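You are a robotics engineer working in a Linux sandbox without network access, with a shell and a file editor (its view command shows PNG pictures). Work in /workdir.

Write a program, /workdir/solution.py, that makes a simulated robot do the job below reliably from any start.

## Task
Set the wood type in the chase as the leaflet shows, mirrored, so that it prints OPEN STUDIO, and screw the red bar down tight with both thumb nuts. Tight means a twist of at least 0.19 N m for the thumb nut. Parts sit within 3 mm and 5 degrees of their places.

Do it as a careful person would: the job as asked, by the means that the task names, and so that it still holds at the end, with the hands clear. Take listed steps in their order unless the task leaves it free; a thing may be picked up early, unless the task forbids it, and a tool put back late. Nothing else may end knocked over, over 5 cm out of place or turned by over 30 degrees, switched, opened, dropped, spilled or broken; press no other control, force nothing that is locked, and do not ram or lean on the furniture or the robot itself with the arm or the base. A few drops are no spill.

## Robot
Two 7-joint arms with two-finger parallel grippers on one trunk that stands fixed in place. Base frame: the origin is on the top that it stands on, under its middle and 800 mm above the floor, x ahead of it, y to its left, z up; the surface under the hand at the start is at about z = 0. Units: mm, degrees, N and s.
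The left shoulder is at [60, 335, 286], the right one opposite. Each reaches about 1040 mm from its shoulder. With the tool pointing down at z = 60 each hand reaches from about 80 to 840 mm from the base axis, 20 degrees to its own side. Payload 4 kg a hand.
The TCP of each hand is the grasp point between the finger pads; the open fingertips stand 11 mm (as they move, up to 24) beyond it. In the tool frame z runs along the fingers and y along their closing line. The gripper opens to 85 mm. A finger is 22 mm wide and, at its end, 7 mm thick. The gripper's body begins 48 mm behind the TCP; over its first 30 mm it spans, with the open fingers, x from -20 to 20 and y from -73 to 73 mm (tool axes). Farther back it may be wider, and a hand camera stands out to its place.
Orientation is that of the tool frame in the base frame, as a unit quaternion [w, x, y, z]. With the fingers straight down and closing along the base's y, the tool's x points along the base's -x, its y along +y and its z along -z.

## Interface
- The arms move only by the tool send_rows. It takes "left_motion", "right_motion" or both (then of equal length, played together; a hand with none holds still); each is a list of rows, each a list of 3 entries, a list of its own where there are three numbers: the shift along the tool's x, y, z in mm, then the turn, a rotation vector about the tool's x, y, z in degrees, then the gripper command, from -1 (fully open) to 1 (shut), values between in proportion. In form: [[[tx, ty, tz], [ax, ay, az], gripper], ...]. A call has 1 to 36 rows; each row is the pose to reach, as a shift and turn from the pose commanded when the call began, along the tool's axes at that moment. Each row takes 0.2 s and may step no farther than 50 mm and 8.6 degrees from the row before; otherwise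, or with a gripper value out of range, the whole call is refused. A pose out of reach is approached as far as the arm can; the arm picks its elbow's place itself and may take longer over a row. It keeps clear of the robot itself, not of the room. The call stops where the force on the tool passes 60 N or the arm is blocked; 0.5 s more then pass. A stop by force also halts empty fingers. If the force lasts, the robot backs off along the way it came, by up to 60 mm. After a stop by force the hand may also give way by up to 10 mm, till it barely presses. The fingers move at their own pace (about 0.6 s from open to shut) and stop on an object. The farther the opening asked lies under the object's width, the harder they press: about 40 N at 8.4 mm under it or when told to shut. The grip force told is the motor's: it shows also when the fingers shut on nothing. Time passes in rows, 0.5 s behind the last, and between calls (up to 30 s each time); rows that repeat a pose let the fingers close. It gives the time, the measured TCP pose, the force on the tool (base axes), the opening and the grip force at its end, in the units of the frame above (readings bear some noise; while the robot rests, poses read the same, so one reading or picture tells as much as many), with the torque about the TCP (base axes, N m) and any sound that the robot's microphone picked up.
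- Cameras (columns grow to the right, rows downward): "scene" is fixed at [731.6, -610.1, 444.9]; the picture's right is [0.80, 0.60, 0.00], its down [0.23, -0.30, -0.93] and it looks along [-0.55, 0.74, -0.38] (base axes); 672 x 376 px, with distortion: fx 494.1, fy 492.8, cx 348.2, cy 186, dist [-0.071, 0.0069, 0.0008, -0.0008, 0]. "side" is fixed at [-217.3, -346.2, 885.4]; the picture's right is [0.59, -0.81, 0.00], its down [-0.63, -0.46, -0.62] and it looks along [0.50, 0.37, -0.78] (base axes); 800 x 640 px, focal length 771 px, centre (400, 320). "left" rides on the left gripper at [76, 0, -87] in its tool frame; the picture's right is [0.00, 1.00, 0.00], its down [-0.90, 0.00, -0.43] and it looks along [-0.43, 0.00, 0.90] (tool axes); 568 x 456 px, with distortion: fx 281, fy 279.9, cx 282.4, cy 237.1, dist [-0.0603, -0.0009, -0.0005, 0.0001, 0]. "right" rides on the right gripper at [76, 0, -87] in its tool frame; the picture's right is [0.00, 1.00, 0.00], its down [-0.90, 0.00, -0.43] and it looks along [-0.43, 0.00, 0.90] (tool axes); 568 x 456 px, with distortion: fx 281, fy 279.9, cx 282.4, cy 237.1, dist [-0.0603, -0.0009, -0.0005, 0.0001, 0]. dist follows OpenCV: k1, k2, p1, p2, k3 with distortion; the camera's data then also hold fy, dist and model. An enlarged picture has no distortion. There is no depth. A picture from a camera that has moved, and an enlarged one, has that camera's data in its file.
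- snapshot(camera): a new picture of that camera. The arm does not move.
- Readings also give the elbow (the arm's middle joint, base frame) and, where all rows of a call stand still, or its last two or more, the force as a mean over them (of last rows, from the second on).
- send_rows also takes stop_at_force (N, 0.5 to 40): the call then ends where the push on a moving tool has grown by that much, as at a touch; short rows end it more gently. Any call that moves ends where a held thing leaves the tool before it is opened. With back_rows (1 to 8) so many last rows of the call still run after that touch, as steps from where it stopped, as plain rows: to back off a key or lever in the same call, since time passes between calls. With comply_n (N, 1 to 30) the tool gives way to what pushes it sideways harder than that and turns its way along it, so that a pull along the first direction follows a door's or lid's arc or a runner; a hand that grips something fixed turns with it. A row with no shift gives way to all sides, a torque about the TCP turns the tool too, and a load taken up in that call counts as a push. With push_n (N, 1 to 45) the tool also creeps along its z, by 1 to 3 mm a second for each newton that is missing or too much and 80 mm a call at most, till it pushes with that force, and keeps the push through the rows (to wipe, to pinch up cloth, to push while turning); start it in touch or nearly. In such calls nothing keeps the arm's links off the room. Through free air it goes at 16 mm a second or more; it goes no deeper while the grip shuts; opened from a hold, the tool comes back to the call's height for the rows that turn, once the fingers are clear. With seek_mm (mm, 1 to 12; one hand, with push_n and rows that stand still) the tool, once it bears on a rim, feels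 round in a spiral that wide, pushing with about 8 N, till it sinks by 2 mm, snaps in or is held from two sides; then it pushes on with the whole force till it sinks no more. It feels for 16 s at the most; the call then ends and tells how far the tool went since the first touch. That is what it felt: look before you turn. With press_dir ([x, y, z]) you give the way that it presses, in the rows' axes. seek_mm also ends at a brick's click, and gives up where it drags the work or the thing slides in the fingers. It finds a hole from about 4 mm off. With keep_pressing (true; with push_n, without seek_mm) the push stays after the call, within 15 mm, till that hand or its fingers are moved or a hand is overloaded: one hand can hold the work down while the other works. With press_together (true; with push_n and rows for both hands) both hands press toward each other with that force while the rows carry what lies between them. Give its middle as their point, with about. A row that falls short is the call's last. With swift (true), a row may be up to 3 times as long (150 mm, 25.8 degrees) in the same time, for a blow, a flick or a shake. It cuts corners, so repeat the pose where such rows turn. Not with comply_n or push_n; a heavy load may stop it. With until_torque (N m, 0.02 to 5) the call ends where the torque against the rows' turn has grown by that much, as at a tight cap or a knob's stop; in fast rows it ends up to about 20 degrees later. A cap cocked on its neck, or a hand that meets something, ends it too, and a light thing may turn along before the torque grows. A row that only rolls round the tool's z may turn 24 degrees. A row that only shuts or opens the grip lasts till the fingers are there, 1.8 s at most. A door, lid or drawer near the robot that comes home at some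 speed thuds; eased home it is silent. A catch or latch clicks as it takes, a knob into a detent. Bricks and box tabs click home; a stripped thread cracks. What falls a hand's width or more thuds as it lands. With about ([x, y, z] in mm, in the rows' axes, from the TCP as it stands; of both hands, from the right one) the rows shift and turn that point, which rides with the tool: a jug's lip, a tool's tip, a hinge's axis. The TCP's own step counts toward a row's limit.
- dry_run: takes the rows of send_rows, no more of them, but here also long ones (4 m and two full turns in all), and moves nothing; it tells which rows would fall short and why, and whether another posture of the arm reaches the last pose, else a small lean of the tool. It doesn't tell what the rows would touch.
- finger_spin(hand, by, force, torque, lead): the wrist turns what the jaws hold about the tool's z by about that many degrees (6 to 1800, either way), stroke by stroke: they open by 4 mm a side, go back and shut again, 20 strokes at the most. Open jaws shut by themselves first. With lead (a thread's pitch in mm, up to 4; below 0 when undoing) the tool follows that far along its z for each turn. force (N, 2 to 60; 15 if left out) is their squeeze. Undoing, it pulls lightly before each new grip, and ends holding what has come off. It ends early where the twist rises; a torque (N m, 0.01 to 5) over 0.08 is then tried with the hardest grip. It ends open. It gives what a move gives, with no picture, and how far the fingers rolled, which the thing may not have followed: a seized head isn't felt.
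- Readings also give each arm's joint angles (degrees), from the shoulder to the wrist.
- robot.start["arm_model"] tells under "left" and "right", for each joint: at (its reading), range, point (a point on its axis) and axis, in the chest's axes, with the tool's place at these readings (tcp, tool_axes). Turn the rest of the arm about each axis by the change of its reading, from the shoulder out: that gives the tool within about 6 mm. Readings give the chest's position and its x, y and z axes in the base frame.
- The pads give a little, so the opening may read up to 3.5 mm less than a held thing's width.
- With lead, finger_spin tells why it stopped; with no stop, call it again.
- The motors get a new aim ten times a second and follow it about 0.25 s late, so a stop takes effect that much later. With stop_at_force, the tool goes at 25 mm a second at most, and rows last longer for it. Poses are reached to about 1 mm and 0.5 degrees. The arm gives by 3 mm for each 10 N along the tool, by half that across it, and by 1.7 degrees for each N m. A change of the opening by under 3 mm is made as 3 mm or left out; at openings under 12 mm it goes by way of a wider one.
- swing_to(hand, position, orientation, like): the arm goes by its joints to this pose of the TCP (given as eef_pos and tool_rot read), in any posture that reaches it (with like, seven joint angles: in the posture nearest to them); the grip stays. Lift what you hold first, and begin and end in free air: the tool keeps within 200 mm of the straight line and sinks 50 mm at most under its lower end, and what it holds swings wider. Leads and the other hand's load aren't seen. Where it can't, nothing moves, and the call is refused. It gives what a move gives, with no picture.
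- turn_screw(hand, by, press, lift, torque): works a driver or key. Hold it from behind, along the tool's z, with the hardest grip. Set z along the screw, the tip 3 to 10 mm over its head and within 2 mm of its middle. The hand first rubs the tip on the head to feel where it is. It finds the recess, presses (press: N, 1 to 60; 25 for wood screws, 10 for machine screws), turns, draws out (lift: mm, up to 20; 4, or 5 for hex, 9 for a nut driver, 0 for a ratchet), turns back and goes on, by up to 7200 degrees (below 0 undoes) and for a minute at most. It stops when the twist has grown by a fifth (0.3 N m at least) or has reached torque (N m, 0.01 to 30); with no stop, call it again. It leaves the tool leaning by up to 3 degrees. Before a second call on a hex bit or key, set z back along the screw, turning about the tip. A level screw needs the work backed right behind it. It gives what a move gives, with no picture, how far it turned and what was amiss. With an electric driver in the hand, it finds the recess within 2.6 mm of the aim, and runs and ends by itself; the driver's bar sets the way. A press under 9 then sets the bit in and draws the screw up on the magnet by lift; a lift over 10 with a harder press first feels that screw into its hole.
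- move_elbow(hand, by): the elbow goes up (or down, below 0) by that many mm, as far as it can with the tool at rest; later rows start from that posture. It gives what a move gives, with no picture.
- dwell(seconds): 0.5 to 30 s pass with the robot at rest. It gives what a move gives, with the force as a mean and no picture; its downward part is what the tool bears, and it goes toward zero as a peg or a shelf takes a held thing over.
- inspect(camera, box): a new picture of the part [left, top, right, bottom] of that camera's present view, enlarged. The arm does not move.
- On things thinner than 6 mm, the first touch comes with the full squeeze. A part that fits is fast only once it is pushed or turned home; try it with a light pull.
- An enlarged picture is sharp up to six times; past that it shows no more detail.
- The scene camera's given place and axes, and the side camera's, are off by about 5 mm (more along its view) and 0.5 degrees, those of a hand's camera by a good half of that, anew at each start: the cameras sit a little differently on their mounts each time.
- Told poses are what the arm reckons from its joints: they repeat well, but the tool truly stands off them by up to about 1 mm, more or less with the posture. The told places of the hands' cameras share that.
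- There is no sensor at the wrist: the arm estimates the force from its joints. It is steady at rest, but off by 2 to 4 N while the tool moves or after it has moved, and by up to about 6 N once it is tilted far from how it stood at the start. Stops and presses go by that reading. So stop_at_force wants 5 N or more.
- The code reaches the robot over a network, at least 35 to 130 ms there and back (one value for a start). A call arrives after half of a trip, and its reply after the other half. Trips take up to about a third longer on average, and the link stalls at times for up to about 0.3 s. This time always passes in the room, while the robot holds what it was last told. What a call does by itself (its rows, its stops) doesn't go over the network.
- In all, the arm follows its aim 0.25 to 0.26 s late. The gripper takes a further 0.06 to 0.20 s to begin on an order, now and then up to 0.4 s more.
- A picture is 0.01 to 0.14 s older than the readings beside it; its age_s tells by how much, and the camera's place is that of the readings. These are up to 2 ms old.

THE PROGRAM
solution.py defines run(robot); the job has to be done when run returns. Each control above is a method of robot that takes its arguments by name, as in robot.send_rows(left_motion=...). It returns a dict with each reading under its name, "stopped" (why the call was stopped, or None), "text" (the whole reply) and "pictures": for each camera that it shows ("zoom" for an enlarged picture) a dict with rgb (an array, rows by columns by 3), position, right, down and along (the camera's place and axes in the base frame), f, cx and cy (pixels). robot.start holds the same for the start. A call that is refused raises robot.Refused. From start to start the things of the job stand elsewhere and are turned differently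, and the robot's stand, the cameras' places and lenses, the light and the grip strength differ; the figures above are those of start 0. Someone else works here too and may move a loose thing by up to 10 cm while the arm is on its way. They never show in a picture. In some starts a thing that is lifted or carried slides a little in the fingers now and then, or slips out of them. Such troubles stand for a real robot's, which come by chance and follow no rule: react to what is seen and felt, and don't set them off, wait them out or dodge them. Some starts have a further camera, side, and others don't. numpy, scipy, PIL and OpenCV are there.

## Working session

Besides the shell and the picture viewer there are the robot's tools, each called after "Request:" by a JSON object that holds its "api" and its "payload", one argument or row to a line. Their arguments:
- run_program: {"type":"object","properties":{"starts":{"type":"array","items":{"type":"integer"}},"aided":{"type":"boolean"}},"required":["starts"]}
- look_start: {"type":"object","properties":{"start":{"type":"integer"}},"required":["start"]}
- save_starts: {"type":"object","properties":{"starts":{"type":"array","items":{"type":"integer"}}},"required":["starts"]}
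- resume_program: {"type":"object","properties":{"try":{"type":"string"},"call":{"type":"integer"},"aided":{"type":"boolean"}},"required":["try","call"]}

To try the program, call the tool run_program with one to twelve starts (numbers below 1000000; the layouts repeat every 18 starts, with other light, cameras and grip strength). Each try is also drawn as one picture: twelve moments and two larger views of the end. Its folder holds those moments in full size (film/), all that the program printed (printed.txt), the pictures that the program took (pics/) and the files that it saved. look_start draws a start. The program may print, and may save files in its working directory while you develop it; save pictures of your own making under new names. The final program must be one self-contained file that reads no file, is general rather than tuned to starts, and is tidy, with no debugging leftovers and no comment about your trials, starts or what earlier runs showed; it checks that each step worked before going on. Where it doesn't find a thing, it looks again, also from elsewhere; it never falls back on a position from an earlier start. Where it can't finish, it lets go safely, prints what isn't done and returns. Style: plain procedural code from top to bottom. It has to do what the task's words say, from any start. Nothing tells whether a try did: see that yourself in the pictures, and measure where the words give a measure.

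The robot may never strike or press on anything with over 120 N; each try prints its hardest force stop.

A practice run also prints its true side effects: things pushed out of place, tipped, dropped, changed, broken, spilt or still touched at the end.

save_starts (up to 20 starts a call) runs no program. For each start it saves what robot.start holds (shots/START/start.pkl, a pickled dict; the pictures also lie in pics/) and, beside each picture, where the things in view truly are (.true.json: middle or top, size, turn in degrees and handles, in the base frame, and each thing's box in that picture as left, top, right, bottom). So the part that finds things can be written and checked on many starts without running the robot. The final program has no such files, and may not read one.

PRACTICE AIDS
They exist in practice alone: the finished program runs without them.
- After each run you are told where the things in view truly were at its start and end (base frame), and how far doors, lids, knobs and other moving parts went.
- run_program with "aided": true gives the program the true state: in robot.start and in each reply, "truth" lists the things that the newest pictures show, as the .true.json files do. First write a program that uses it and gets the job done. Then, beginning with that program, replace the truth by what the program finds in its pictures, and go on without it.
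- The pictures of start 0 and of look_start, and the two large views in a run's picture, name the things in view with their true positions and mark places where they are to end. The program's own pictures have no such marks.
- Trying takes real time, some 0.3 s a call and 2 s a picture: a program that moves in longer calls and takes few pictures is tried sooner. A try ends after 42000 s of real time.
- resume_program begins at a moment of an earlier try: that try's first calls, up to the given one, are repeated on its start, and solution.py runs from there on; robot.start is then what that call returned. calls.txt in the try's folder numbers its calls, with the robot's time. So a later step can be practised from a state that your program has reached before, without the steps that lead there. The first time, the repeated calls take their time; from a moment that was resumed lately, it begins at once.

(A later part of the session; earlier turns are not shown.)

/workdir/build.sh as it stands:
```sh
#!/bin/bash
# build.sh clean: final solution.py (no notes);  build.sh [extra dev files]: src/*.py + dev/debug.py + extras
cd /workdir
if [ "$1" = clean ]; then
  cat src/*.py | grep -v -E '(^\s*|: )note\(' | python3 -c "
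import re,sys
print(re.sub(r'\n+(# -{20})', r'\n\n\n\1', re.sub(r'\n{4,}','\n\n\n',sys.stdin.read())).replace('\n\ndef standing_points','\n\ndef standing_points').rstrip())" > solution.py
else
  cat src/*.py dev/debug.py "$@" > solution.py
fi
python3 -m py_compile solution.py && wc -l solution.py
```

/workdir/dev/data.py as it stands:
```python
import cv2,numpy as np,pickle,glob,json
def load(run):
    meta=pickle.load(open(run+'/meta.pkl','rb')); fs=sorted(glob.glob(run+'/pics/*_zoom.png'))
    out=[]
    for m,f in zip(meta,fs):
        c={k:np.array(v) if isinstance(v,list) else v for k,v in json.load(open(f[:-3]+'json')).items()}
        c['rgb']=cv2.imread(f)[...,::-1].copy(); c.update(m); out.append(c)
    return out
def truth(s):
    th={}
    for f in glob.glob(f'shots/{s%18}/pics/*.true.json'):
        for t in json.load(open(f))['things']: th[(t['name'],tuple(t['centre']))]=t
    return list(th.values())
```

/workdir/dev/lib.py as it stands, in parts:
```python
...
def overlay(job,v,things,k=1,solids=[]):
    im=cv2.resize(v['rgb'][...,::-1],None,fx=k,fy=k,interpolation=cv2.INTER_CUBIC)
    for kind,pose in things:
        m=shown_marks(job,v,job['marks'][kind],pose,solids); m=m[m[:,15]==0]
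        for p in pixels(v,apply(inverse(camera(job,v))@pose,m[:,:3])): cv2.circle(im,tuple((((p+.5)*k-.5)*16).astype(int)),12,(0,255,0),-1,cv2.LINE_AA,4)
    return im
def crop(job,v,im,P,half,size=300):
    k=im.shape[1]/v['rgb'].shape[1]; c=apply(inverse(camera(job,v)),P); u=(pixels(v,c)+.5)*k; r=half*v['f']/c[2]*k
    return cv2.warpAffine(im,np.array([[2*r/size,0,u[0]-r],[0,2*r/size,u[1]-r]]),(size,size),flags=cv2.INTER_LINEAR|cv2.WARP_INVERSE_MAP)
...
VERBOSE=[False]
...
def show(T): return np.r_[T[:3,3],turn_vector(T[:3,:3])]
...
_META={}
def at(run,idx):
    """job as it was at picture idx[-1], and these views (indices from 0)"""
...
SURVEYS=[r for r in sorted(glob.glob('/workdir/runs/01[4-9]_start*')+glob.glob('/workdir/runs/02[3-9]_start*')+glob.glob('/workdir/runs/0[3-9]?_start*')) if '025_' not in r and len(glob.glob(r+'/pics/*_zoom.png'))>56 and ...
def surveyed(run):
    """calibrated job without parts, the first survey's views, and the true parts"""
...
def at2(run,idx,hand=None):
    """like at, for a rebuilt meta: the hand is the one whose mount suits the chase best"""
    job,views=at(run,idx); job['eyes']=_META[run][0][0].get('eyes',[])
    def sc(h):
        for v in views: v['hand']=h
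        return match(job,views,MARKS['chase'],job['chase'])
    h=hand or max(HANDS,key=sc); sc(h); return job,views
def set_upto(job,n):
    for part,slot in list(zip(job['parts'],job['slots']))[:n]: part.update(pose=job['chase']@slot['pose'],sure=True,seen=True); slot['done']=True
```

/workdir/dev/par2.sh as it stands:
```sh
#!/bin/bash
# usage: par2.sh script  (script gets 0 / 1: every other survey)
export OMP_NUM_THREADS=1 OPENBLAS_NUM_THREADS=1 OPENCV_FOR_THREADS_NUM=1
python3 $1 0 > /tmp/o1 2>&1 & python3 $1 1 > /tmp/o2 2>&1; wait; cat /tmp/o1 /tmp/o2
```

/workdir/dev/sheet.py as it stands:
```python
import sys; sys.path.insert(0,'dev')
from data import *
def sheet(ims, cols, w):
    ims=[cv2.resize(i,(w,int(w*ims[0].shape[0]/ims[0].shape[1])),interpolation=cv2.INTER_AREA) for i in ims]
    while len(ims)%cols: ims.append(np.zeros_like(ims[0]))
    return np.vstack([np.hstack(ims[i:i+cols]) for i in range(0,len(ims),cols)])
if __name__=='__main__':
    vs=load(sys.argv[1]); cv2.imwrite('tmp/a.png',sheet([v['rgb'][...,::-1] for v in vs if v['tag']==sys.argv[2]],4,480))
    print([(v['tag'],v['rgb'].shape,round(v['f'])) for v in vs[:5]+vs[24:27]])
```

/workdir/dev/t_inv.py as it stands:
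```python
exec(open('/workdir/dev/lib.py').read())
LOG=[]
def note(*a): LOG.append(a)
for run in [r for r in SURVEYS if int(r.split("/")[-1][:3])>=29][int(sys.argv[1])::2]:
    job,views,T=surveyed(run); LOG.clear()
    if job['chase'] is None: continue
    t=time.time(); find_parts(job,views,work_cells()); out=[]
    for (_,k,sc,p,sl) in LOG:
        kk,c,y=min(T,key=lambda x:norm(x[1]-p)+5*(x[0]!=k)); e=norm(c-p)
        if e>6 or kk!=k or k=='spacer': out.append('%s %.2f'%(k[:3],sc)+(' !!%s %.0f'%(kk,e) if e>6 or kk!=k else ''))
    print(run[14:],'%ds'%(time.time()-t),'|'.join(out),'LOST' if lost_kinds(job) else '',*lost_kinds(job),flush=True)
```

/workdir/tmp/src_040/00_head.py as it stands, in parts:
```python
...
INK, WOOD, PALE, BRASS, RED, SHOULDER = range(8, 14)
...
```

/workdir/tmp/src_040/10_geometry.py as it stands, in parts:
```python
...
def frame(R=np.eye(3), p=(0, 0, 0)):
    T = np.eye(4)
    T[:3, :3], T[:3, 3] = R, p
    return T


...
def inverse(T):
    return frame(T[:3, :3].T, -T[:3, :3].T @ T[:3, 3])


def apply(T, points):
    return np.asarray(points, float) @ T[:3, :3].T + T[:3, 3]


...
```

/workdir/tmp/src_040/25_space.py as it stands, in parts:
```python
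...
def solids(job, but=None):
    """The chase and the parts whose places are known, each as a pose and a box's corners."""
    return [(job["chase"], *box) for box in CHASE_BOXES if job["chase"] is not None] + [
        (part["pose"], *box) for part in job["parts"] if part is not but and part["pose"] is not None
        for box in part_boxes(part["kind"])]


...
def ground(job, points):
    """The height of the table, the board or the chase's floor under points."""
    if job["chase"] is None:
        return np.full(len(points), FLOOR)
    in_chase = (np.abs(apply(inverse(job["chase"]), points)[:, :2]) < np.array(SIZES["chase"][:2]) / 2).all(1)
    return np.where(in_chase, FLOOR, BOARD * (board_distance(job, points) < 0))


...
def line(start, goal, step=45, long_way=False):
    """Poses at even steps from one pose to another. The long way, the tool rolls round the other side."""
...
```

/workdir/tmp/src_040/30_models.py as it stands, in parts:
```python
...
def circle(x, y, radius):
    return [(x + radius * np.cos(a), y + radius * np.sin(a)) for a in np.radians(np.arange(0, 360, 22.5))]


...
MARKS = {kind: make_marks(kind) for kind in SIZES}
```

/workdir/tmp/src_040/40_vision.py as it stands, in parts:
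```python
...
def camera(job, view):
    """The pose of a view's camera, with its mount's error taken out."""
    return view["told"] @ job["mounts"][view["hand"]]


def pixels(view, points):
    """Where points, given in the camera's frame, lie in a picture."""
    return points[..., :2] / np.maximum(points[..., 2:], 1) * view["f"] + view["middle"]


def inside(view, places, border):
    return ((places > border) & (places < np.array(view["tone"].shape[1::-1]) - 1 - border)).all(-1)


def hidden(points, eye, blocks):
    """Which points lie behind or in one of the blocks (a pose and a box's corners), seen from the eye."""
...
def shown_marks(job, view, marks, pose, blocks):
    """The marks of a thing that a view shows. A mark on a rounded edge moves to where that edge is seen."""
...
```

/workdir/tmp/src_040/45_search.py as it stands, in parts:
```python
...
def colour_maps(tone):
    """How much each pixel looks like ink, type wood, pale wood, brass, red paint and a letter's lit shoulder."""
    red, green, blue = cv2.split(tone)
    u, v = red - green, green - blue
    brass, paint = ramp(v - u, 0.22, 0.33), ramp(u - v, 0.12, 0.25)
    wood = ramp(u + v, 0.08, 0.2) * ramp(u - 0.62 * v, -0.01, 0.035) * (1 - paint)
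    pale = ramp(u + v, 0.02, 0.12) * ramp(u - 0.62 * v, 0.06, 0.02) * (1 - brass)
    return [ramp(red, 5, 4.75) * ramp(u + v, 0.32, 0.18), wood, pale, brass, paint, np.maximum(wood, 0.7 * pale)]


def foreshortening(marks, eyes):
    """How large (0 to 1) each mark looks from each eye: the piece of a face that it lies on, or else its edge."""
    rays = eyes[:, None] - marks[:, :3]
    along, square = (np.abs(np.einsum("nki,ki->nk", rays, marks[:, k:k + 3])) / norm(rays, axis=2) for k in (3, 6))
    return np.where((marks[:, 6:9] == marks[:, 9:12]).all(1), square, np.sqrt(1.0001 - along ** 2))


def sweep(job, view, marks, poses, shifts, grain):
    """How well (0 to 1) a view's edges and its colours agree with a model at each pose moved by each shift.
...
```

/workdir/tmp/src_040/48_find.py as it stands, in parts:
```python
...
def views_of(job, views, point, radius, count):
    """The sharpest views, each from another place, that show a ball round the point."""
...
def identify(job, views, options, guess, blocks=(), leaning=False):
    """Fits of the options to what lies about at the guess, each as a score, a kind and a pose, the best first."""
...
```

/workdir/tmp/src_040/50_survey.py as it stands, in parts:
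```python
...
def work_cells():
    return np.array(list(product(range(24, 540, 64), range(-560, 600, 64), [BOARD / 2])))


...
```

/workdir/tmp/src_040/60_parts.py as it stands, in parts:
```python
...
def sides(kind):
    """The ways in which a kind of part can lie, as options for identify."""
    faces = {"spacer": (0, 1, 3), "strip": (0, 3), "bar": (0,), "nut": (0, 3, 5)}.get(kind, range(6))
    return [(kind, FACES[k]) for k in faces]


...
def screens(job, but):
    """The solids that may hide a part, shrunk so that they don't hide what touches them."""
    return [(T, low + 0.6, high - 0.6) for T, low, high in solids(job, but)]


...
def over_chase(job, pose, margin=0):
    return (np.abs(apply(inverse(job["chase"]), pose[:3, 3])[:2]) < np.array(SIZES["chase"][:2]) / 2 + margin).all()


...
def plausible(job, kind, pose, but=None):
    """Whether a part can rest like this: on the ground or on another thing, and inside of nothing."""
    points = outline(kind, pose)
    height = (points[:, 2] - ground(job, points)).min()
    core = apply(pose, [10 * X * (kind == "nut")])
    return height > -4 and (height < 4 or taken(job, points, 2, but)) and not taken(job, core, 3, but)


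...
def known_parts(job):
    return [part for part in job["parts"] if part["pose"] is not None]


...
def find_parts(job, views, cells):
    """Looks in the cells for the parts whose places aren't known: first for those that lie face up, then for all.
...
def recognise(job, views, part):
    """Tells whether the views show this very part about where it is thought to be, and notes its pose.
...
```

View /workdir/tmp/a.png

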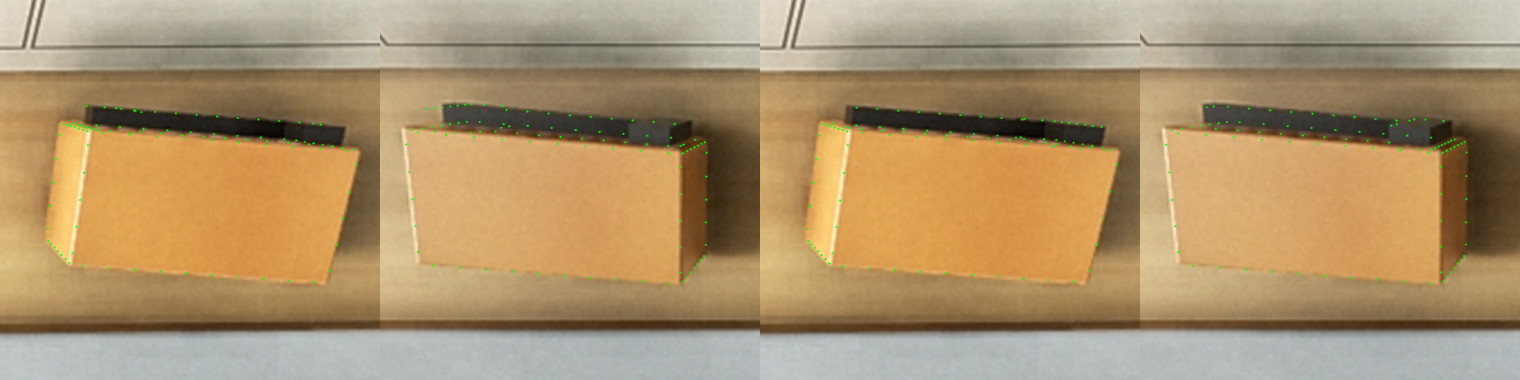

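```bash
cd /workdir; cat > dev/t_col2.py <<'E'
exec(open('/workdir/dev/lib.py').read())
rows=[]; rng=np.random.default_rng(0)
runs=[r for r in SURVEYS if int(r.split("/")[-1][:3])>=23]
for n,run in enumerate(runs):
    if n%2!=int(sys.argv[1]): continue
    at(run,[0]); meta=_META[run][0]
    k=next((i for i,m in enumerate(meta) if any(p['pose'] is not None for p in m['parts'])),None)
    if k is None: continue
    idx=[i for i in range(48) if meta[i]['tag']=='tile']+[i for i,m in enumerate(meta) if m['tag']=='close' and i>k and m['held'] is None and i<k+70]
    for i in idx:
        job,_=at(run,[max(i,k)]); _,(v,)=at(run,[i]); C=inverse(camera(job,v))
        def add(cls,P):
            c=apply(C,P); px=pixels(v,c); ok=inside(v,px,3)&(c[:,2]>20); px=px[ok].round().astype(int)[:40]
            for t in v['tone'][px[:,1],px[:,0]]: rows.append((n,i,cls,t[0],t[0]-t[1],t[1]-t[2]))
        for part in known_parts(job):
            if not part['seen'] or over_chase(job,part['pose']): continue
            m=shown_marks(job,v,MARKS[part['kind']],part['pose'],screens(job,part))
            if not len(m): continue
            eye=apply(inverse(part['pose']),camera(job,v)[:3,3]); m=m[foreshortening(m,eye[None])[0]>0.35]
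            for c in (WOOD,PALE,BRASS,SHOULDER):
                if (m[:,15]==c).any(): add(c,apply(part['pose'],m[m[:,15]==c][:,:3]))
        P=np.c_[rng.uniform((100,-450),(500,450),(1500,2)),np.zeros(1500)]; P=P[ground(job,P)==0]
        P=P[inside(v,pixels(v,apply(C,P)),3)][:60]
        if len(P): add(0,P[~hidden(P,camera(job,v)[:3,3],[(T,l-5,h+5) for T,l,h in solids(job)]+v['solids'])])
    del _META[run]
np.save('/workdir/tmp/col%s.npy'%sys.argv[1],np.array(rows)); print(len(rows),len(runs))
E
time dev/par2.sh dev/t_col2.py; cat > dev/x.py <<'E'
import numpy as np,cv2
R=np.vstack([np.load('/workdir/tmp/col%d.npy'%k) for k in (0,1)])
rows=[]
for lo,hi in ((4.3,5.0),(5.0,5.3),(5.3,5.5),(5.5,5.8)):
    ims=[]
    for cls,name in ((9,'wood'),(0,'table'),(10,'pale'),(11,'brass')):
        r=R[(R[:,2]==cls)&(R[:,3]>lo)&(R[:,3]<=hi)]
        H=np.histogram2d(r[:,4],r[:,5],bins=(60,90),range=((-.05,.55),(-.1,.8)))[0][::-1]
        im=cv2.resize(cv2.applyColorMap(np.uint8(255*np.log1p(H)/np.log1p(H.max()+1)),cv2.COLORMAP_INFERNO),None,fx=4,fy=4,interpolation=0)
        uv=lambda u,v:(int((v+.1)*400),int((.55-u)*400))
        cv2.line(im,uv(.012,0),uv(.012+.62*.8,.8),(0,255,0),1); cv2.circle(im,uv(.26,.49),3,(255,255,0),1); cv2.circle(im,uv(.24,.385),3,(255,255,0),1)
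        for u in (.1,.2,.3): cv2.line(im,uv(u,-.1),uv(u,-.07),(255,255,255),1)
        cv2.putText(im,'%s %.1f-%.1f n=%d'%(name,lo,hi,len(r)),(5,14),0,.5,(255,255,255),1); ims.append(im)
    rows.append(np.hstack(ims))
cv2.imwrite('/workdir/tmp/a.png',np.vstack(rows))
E
python3 dev/x.py
```

```text
157301 35
148971 35
real	1m29.142s
user	2m30.434s
sys	0m5.156s
```

View /workdir/tmp/a.png

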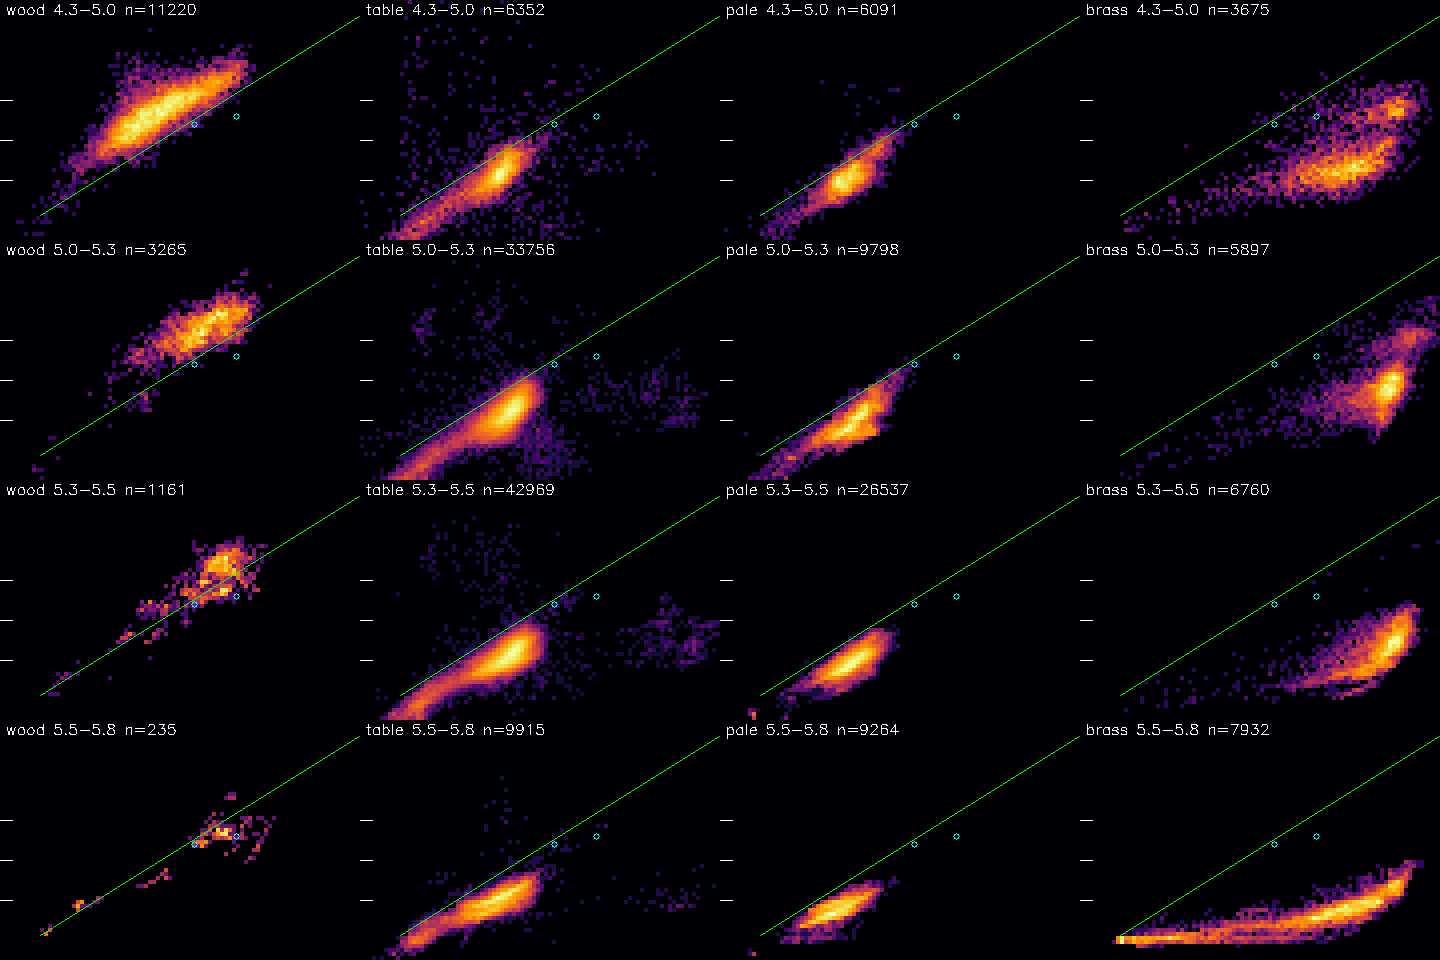

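```bash
cd /workdir && cat > dev/x.py <<'E'
import numpy as np,cv2
R=np.vstack([np.load('/workdir/tmp/col%d.npy'%k) for k in (0,1)])
ramp=lambda x,a,b:np.clip((x-a)/(b-a),0,1)
red,u,v=R[:,3:].T
brass, paint = ramp(v - u, 0.22, 0.33), ramp(u - v, 0.12, 0.25)
old=ramp(u + v, 0.08, 0.2) * ramp(u - 0.62 * v, -0.01, 0.035) * (1 - paint)
for a,k in ((1.27,.2),(1.26,.2),(1.53,.25)):
  new=np.maximum(ramp(u + v, 0.08, 0.2) * ramp(u - 0.62 * v, -0.01, 0.035),ramp(u+k*red,a,a+.04)*(1-brass)) * (1 - paint)
  print(a,k)
  for lo,hi in ((4.3,5.0),(5.0,5.3),(5.3,5.5),(5.5,5.8)):
    print(' ',lo,hi,*['%s %.3f->%.3f '%(name,old[s].mean(),new[s].mean()) for cls,name in ((9,'wood'),(13,'shoulder'),(0,'table'),(10,'pale'),(11,'brass')) for s in [(R[:,2]==cls)&(red>lo)&(red<=hi)]])
E
python3 dev/x.py
```

```text
1.27 0.2
  4.3 5.0 wood 0.978->0.978  shoulder 0.848->0.848  table 0.051->0.051  pale 0.046->0.046  brass 0.005->0.006 
  5.0 5.3 wood 0.939->0.968  shoulder 0.952->0.963  table 0.016->0.016  pale 0.012->0.012  brass 0.000->0.003 
  5.3 5.5 wood 0.712->0.951  shoulder 0.759->0.906  table 0.005->0.006  pale 0.001->0.001  brass 0.000->0.000 
  5.5 5.8 wood 0.201->0.751  shoulder 0.518->0.694  table 0.007->0.010  pale 0.002->0.002  brass 0.000->0.000 
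1.26 0.2
  4.3 5.0 wood 0.978->0.978  shoulder 0.848->0.848  table 0.051->0.051  pale 0.046->0.046  brass 0.005->0.007 
  5.0 5.3 wood 0.939->0.969  shoulder 0.952->0.965  table 0.016->0.017  pale 0.012->0.012  brass 0.000->0.003 
  5.3 5.5 wood 0.712->0.955  shoulder 0.759->0.915  table 0.005->0.006  pale 0.001->0.001  brass 0.000->0.000 
  5.5 5.8 wood 0.201->0.761  shoulder 0.518->0.704  table 0.007->0.013  pale 0.002->0.002  brass 0.000->0.000 
1.53 0.25
  4.3 5.0 wood 0.978->0.978  shoulder 0.848->0.848  table 0.051->0.051  pale 0.046->0.046  brass 0.005->0.006 
  5.0 5.3 wood 0.939->0.967  shoulder 0.952->0.963  table 0.016->0.017  pale 0.012->0.012  brass 0.000->0.003 
  5.3 5.5 wood 0.712->0.956  shoulder 0.759->0.916  table 0.005->0.006  pale 0.001->0.001  brass 0.000->0.000 
  5.5 5.8 wood 0.201->0.772  shoulder 0.518->0.712  table 0.007->0.022  pale 0.002->0.002  brass 0.000->0.000 
```

```bash
cd /workdir && python3 - <<'E'
s=open('src/45_search.py').read()
old='''    wood = ramp(u + v, 0.08, 0.2) * ramp(u - 0.62 * v, -0.01, 0.035) * (1 - paint)
'''
new='''    shaded, lit = ramp(u + v, 0.08, 0.2) * ramp(u - 0.62 * v, -0.01, 0.035), ramp(u + 0.2 * red, 1.27, 1.31)
    wood = np.maximum(shaded, lit * (1 - brass)) * (1 - paint)
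'''
assert old in s; open('src/45_search.py','w').write(s.replace(old,new))
E
cat > dev/x.py <<'E'
exec(open('/workdir/dev/lib.py').read())
run='runs/040_start130'
VERBOSE[0]=True
def aim(views):
    A=[];b=[]
    for v in views:
        C=v['told']; d=C[:3,:3]@np.r_[(np.array(v['tone'].shape[1::-1])/2-v['middle'])/v['f'],1]; d/=norm(d); M=np.eye(3)-np.outer(d,d); A.append(M); b.append(M@C[:3,3])
    return np.linalg.lstsq(np.vstack(A),np.concatenate(b),rcond=None)[0]
for i in (141,147,149,151,153,155,157,159,209,221,223,279,409,411,413):
    job,views=at2(run,[i,i+1],'left'); P=aim(views)
    if P[1]<0: job,views=at2(run,[i,i+1],'right')
    set_upto(job,6)
    part=[p for p in job['parts'] if p['kind']=='T'][0]; part.update(pose=frame(p=P),seen=False,sure=False)
    print(i,P.round(0),end=' '); recognise(job,views,part)
job,views=at(run,list(range(48))); job['eyes']=[]
for v in views:
    for y in (-335,335): v['solids'].append((frame(p=(60,y,286)),-np.r_[42,42,286],np.full(3,42)))
for p in job['parts']: p.update(pose=None,seen=False)
find_parts(job,views,work_cells())
E
python3 dev/x.py
```

```text
141 [555. 415.  44.]    recheck T 2 [0.3  0.31] [-4.71  2.82  0.73 -0.03 -0.37 -0.01]
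   recognise T as T 0.51 0.31 [ -9.21  16.42 -15.51  42.68  70.59  45.7 ] 80
147 [ 470. -282.   42.]    recheck T 2 [0.26 0.26] [-0.37 -0.35 -0.09  0.01 -0.07  0.05]
   recognise T as T 0.34 0.26 [   0.16   13.61   14.71   -0.      0.   -179.92] 0
149 [497. 215.  35.]    recheck T 2 [0.39 0.35] [-0.03 -0.2  -0.    0.02 -0.34  0.34]
   recognise T as T 0.81 0.39 [ -7.49  -1.42 -20.86 126.69  -6.46 123.82] 91
151 [ 406. -608.   31.]    recheck T 2 [0.33 0.35] [-1.75 -4.21 -1.01 -0.03 -2.09  1.06]
   recognise T as T 0.56 0.35 [  0.16  13.63 -13.89   6.28 109.28   5.93] 109
153 [532. 483.  48.]    recheck T 2 [0.34 0.38] [-5.25 -5.03 -0.19 -0.08 -0.1   0.14]
   recognise T as T 0.69 0.38 [ -7.14   1.37 -10.98 -70.84  50.87  58.62] 82
155 [ 298. -412.   40.]    recheck T 2 [0.26 0.24] [ 0.01  0.3  -0.93  0.06  0.14  0.18]
   recognise T as T 0.5 0.26 [ 4.07 21.42  3.1  76.99 80.53 62.54] 103
157 [542. 466.  48.]    recheck T 2 [0.39 0.37] [-0.4   0.69 -0.01  0.05  0.37 -0.46]
   recognise T as T 0.72 0.39 [-16.69  18.72 -24.42 -74.34  24.41  31.35] 77
159 [559. 416.  44.]    recheck T 2 [0.29 0.28] [ 0.02 -0.52  0.01 -0.05 -0.01 -0.24]
   recognise T as T 0.61 0.29 [   3.09  -13.5    -7.76 -108.    -17.35 -136.05] 77
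209 [ 396. -555.   34.]    recheck T 2 [0.31 0.26] [-0.23  0.06  0.91 -0.01 -0.72 -0.1 ]
   recognise T as T 0.5 0.31 [  9.2  -24.61 -11.67 -14.35 101.21 -10.55] 102
221 [497. 215.  35.]    recheck T 2 [0.39 0.39] [-0.23  0.19 -0.02  0.07 -0.49  0.17]
   recognise T as T 0.83 0.39 [ -7.69  -1.44 -20.18 126.74  -6.25 123.69] 91
223 [ 399. -574.   38.]    recheck T 2 [0.33 0.41] [ 4.9  -3.85  1.75 -0.03  0.58 -0.77]
   recognise T as I 0.54 0.41 [ 10.11   7.15   1.7  -42.69   7.55 171.22] 28
279 [ 396. -602.   35.]    recheck T 2 [0.28 0.33] [-4.75 -5.05 -0.23  0.11 -0.58  0.74]
   recognise T as T 0.45 0.33 [ 14.18  11.84 -17.48   2.27  89.98  -2.27] 90
409 [497. 215.  37.]    recheck T 2 [0.39 0.37] [-0.65 -0.13  0.15  0.19 -0.7  -0.02]
   recognise T as T 0.79 0.39 [ -8.08  -1.42 -22.63 125.03  -4.8  125.03] 90
411 [565. 405.  39.]    recheck T 2 [0.29 0.26] [ 0.01 -0.25 -0.56 -0.02  0.08  0.05]
   recognise T as T 0.56 0.29 [ -2.65  -1.34  -0.18   4.97 -77.24  13.92] 77
413 [553. 467.  32.]    recheck T 2 [0.24 0.29] [-5.35 -2.26  0.19  0.44 -0.16  0.41]
   recognise T as T 0.51 0.29 [ -6.72 -17.47  -7.06  18.81  90.61  20.37] 92
   found nut 0.88 [ 333.76 -312.21   15.5 ] 0
   found spacer 0.87 [ 350.39 -250.89   17.  ] 0
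   found U 0.87 [ 407.61 -321.01   20.5 ] 0
   found P 0.87 [ 411.57 -212.12   20.5 ] 0
   found O 0.85 [214.06 239.38  20.5 ] 0
   found bar 0.84 [417.44 162.52  13.5 ] 0
   found E 0.84 [303.98 224.43  20.5 ] 0
   found I 0.83 [320.06 179.55  20.5 ] 0
   found nut 0.83 [319.77 336.03   6.5 ] 0
   found S 0.82 [ 298.78 -427.17   11.5 ] 0
   found strip 0.82 [433.9  -50.08  17.  ] 0
   found spacer 0.82 [ 194.7  -343.8    14.64] 16
   found D 0.82 [ 201.12 -210.24   20.16] 22
   found O 0.81 [208.   150.62  20.5 ] 0
   found N 0.77 [ 475.22 -288.12   17.68] 31
   found T 0.81 [488.95 213.14  14.  ] 90
```

```bash
cd /workdir && cat > dev/x.py <<'E'
exec(open('/workdir/dev/lib.py').read())
run='runs/040_start130'
ims=[]
for i,P in ((153,(532,483,48)),(157,(542,466,48)),(159,(559,416,44))):
    job,views=at2(run,[i,i+1],'left')
    set_upto(job,6)
    part=[p for p in job['parts'] if p['kind']=='T'][0]; part.update(pose=frame(p=P),seen=False,sure=False)
    f=identify(job,views,sides('T'),part['pose'],screens(job,part),leaning=True); f+=identify(job,views,sides('T'),f[0][2],screens(job,part),leaning=True)
    s,_,p=max(f,key=lambda x:x[0]); print(s,show(p),plausible(job,'T',p,part),recognise(job,views,part))
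    ims.append(np.vstack([crop(job,v,overlay(job,v,[('T',p)],2),p[:3,3],60,400) for v in views]))
cv2.imwrite('tmp/a.png',np.hstack(ims))
E
python3 dev/x.py
```

```text
0.64319015 [ 539.27  470.7    34.55 -111.92   -5.28 -134.14] False False
0.720368 [527.53 480.72  40.28 -77.09 -12.99 -15.01] False False
0.5928343 [ 559.39  402.57   35.56  130.9     6.22 -102.25] False False
```

View /workdir/tmp/a.png

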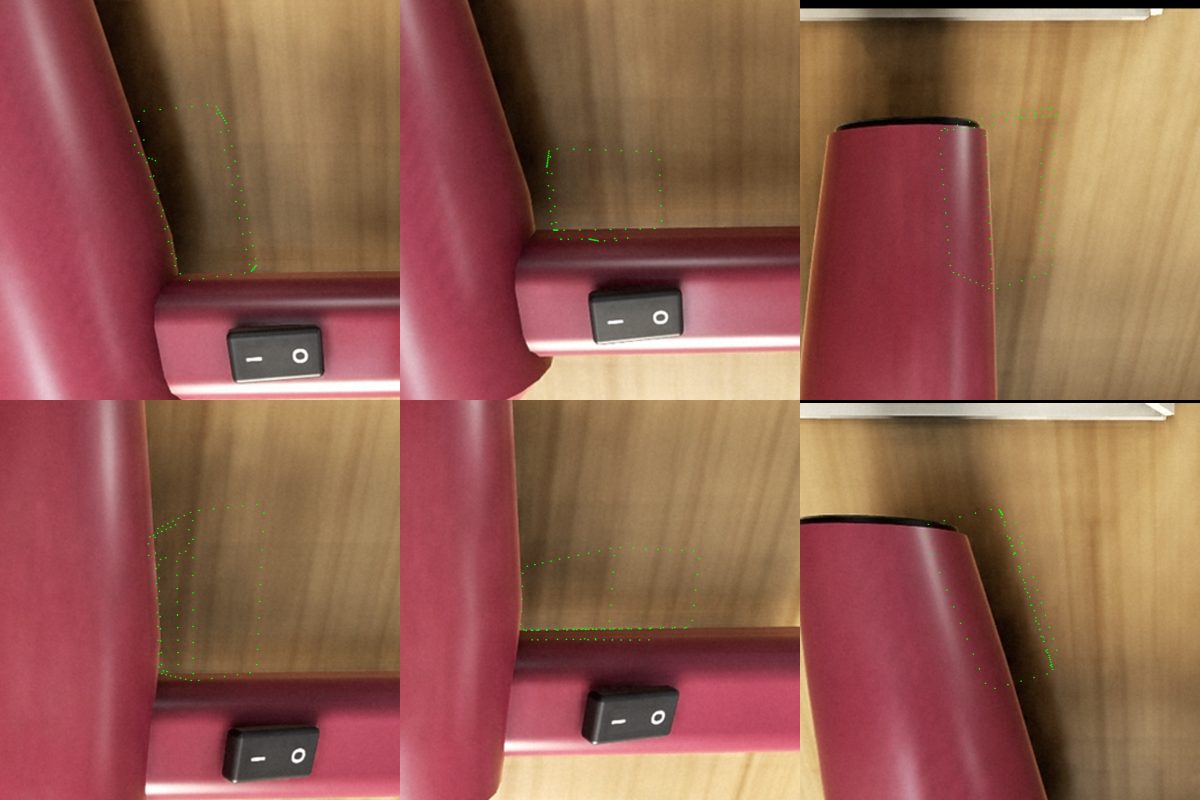

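```bash
cd /workdir && (nohup dev/par2.sh dev/t_inv.py > tmp/inv_after.txt 2>&1 &) ; cat > dev/seq.py <<'E'
import glob,json,sys,numpy as np
for run in sys.argv[1:]:
    fs=sorted(glob.glob('/workdir/runs/%s/pics/*_zoom.json'%run),key=lambda f:int(f.split('/')[-1].split('_')[0]))
    prev=None; out=[]; last=None
    for i,f in enumerate(fs):
        j=json.load(open(f)); p=np.array(j['position']); a=np.array(j['along'])
        d=np.array(j['right'])*(284-j['cx'])/j['f']+np.array(j['down'])*(228-j['cy'])/j['f']+a
        q=p+d*(25-p[2])/d[2]
        if p[2]>400:
            if prev!='s': out.append('\n[%d survey]'%i)
            prev='s'; last=None
        else:
            prev='c'
            if last is None or np.linalg.norm(q-last)>40: out.append('%d(%d,%d)'%(i,q[0],q[1]))
            else: out[-1]+='.'
            last=q
    print(run,len(fs),' '.join(out))
E
python3 dev/seq.py 040_start73 040_start71; for s in 70 71 73 75 96; do echo $s $(grep -c finger_spin runs/040_start$s/calls.txt) spins $(grep -c "left the tool" runs/040_start$s/calls.txt); done; sed -n 400,404p runs/040_start73/calls.txt | cut -c1-200
```

```text
040_start73 424 
[0 survey] 48(357,-95).... 53(271,-44).... 58(267,-101).. 
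[61 survey] 89(275,-65).. 92(291,-5).. 95(202,304).. 98(292,26).. 101(190,-234).. 104(307,213) 105(301,172). 107(376,-185).. 110(293,111).. 113(211,257).. 116(306,148).. 119(288,-48).. 122(308,123).. 125(363,106).. 128(238,131). 130(295,147). 132(336,106) 133(246,-305).. 136(253,69) 137(246,28)... 141(379,461).. 
[144 survey] 168(281,48). 170(375,331). 172(308,73). 174(322,117)... 178(390,460). 180(201,301). 182(321,40). 
[184 survey] 232(353,365).. 235(253,98) 
[236 survey] 264(236,53)... 268(219,398).. 
[271 survey] 295(222,325).. 298(237,130).... 303(278,249).... 308(253,184).. 311(71,-68).. 314(253,158).... 319(353,-88).. 322(238,54).... 327(373,328).. 
[330 survey] 358(255,83) 359(155,83) 
[360 survey] 380(232,81) 381(132,82) 382(119,150) 383(201,59) 384(274,96) 385(203,27) 386(348,-23).. 389(200,20) 390(180,65)....... 398(282,453).. 401(356,310)... 405(201,106).......... 416(302,14). 418(301,175). 420(254,110). 422(188,56).
040_start71 259 
[0 survey] 48(303,-73)......... 58(337,-187).. 61(300,-7).. 64(168,297).. 67(300,11).. 70(217,-211).. 73(269,168).. 76(401,-194).. 79(335,146) 80(286,144). 82(196,254).... 
[87 survey] 115(190,313).. 118(301,84).. 121(298,-69).. 124(301,52).. 127(377,122).. 130(232,130) 131(305,55). 133(302,156) 134(205,153) 135(200,96) 136(270,28) 137(122,-79).. 140(279,31).... 145(294,419).. 148(249,25)...... 155(160,392).. 158(223,-64) 159(275,-66).. 162(249,133).. 165(280,309).... 170(246,110) 171(270,-71)... 175(313,22)..... 181(289,174)....... 189(323,156) 190(223,155) 191(250,30)... 195(261,169). 197(279,-41).. 200(250,114).. 203(50,-96).. 206(277,126).. 209(190,-27).. 212(240,124).... 217(352,335).. 220(199,141) 221(127,99) 222(198,30) 223(280,247).. 226(190,18) 227(180,67)....... 235(428,-41).. 238(366,10)... 242(155,160)........ 251(300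,22). 253(292,185). 255(249,119). 257(198,31) 258(127,98)
70 6 spins 0
71 6 spins 0
73 6 spins 0
75 6 spins 0
96 6 spins 0
400 591.4 s send_rows
401 592.4 s send_rows
402 593.3 s send_rows
403 594.3 s send_rows
404 597.5 s send_rows
```

```bash
cd /workdir && sleep 570; cat /tmp/o1 /tmp/o2 | cut -c1-160
```

```text
029_start43 58s spa 0.88|spa 0.82 
029_start46 61s spa 0.87|spa 0.73 
029_start48 64s spa 0.89|spa 0.89 
030_start51 60s spa 0.90|spa 0.85 
030_start53 63s spa 0.89|spa 0.88 
030_start58 87s spa 0.92|spa 0.83 
031_start56 62s spa 0.87|spa 0.84 
031_start62 65s spa 0.86|spa 0.80 
029_start45 58s spa 0.84|spa 0.83 
029_start47 60s spa 0.92|spa 0.88 
029_start49 63s spa 0.90|spa 0.85 
030_start52 61s spa 0.87|spa 0.83 
030_start54 90s spa 0.88|spa 0.84 
030_start68 86s spa 0.91|spa 0.89|T 0.70 !!spacer 268 
031_start57 63s spa 0.86|spa 0.82 
```

```bash
cd /workdir && sleep 200; cat /tmp/o1 /tmp/o2 | cut -c1-160 | grep -v -E "029_|030_5|031_start(56|57|62)"; cat > dev/x.py <<'E'
exec(open('/workdir/dev/lib.py').read())
run='/workdir/runs/030_start68'
job,views,T=surveyed(run)
k,c,y=[t for t in T if t[0]=='T'][0]; print(c,y)
_,V=at(run,list(range(48)))
f=identify(job,V,sides('T'),frame(p=c),screens(job,None),leaning=True)
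for s,_,p in f[:3]: print(s,show(p))
p=f[0][2]; vs=views_of(job,V,c,25,5)
cv2.imwrite('tmp/a.png',np.hstack([crop(job,v,overlay(job,v,[('T',p)],3),c,45,300) for v in vs]))
for v in vs: print(sweep(job,v,shown_marks(job,v,MARKS['T'],p,[]),p[None],np.zeros((1,3)),0.45)[:,0,0])
E
python3 dev/x.py
```

```text
030_start51 60s spa 0.90|spa 0.85 
030_start53 63s spa 0.89|spa 0.88 
030_start58 87s spa 0.92|spa 0.83 
031_start76 91s spa 0.89|spa 0.85 
034_start60 65s spa 0.78|spa 0.71 
034_start94 119s spa 0.84|spa 0.78|N 0.70 !!nut 264 
030_start52 61s spa 0.87|spa 0.83 
030_start54 90s spa 0.88|spa 0.84 
030_start68 86s spa 0.91|spa 0.89|T 0.70 !!spacer 268 
031_start72 91s spa 0.87|spa 0.86 
031_start86 63s spa 0.86|spa 0.86 
034_start69 63s spa 0.83|spa 0.81 
035_start68 91s spa 0.89|spa 0.87 
[362. 377.  17.] 179.0
0.6897523 [360.54 376.51  15.38  -1.6   23.97 176.83]
0.6824063 [360.61 376.5   15.42  -2.21  21.67 176.87]
0.6200948 [360.2  378.08  12.47  -0.     0.   177.09]
[0.75 0.72]
[0.79 0.57]
[0.71 0.16]
[0.7  0.16]
[0.48 0.18]
```

View /workdir/tmp/a.png

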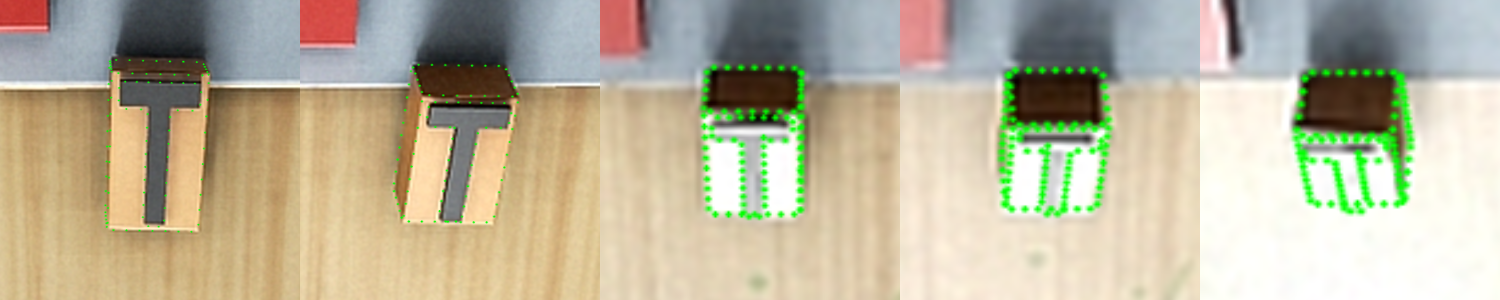

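```bash
cd /workdir && pkill -f t_inv; ./build.sh clean && python3 dev/lint.py | grep -v "blank 2"; cp solution.py tmp/solution_041.py; rm -rf tmp/src_041; cp -r src tmp/src_041
```

```text
2021 solution.py
unused top: ['run']
```

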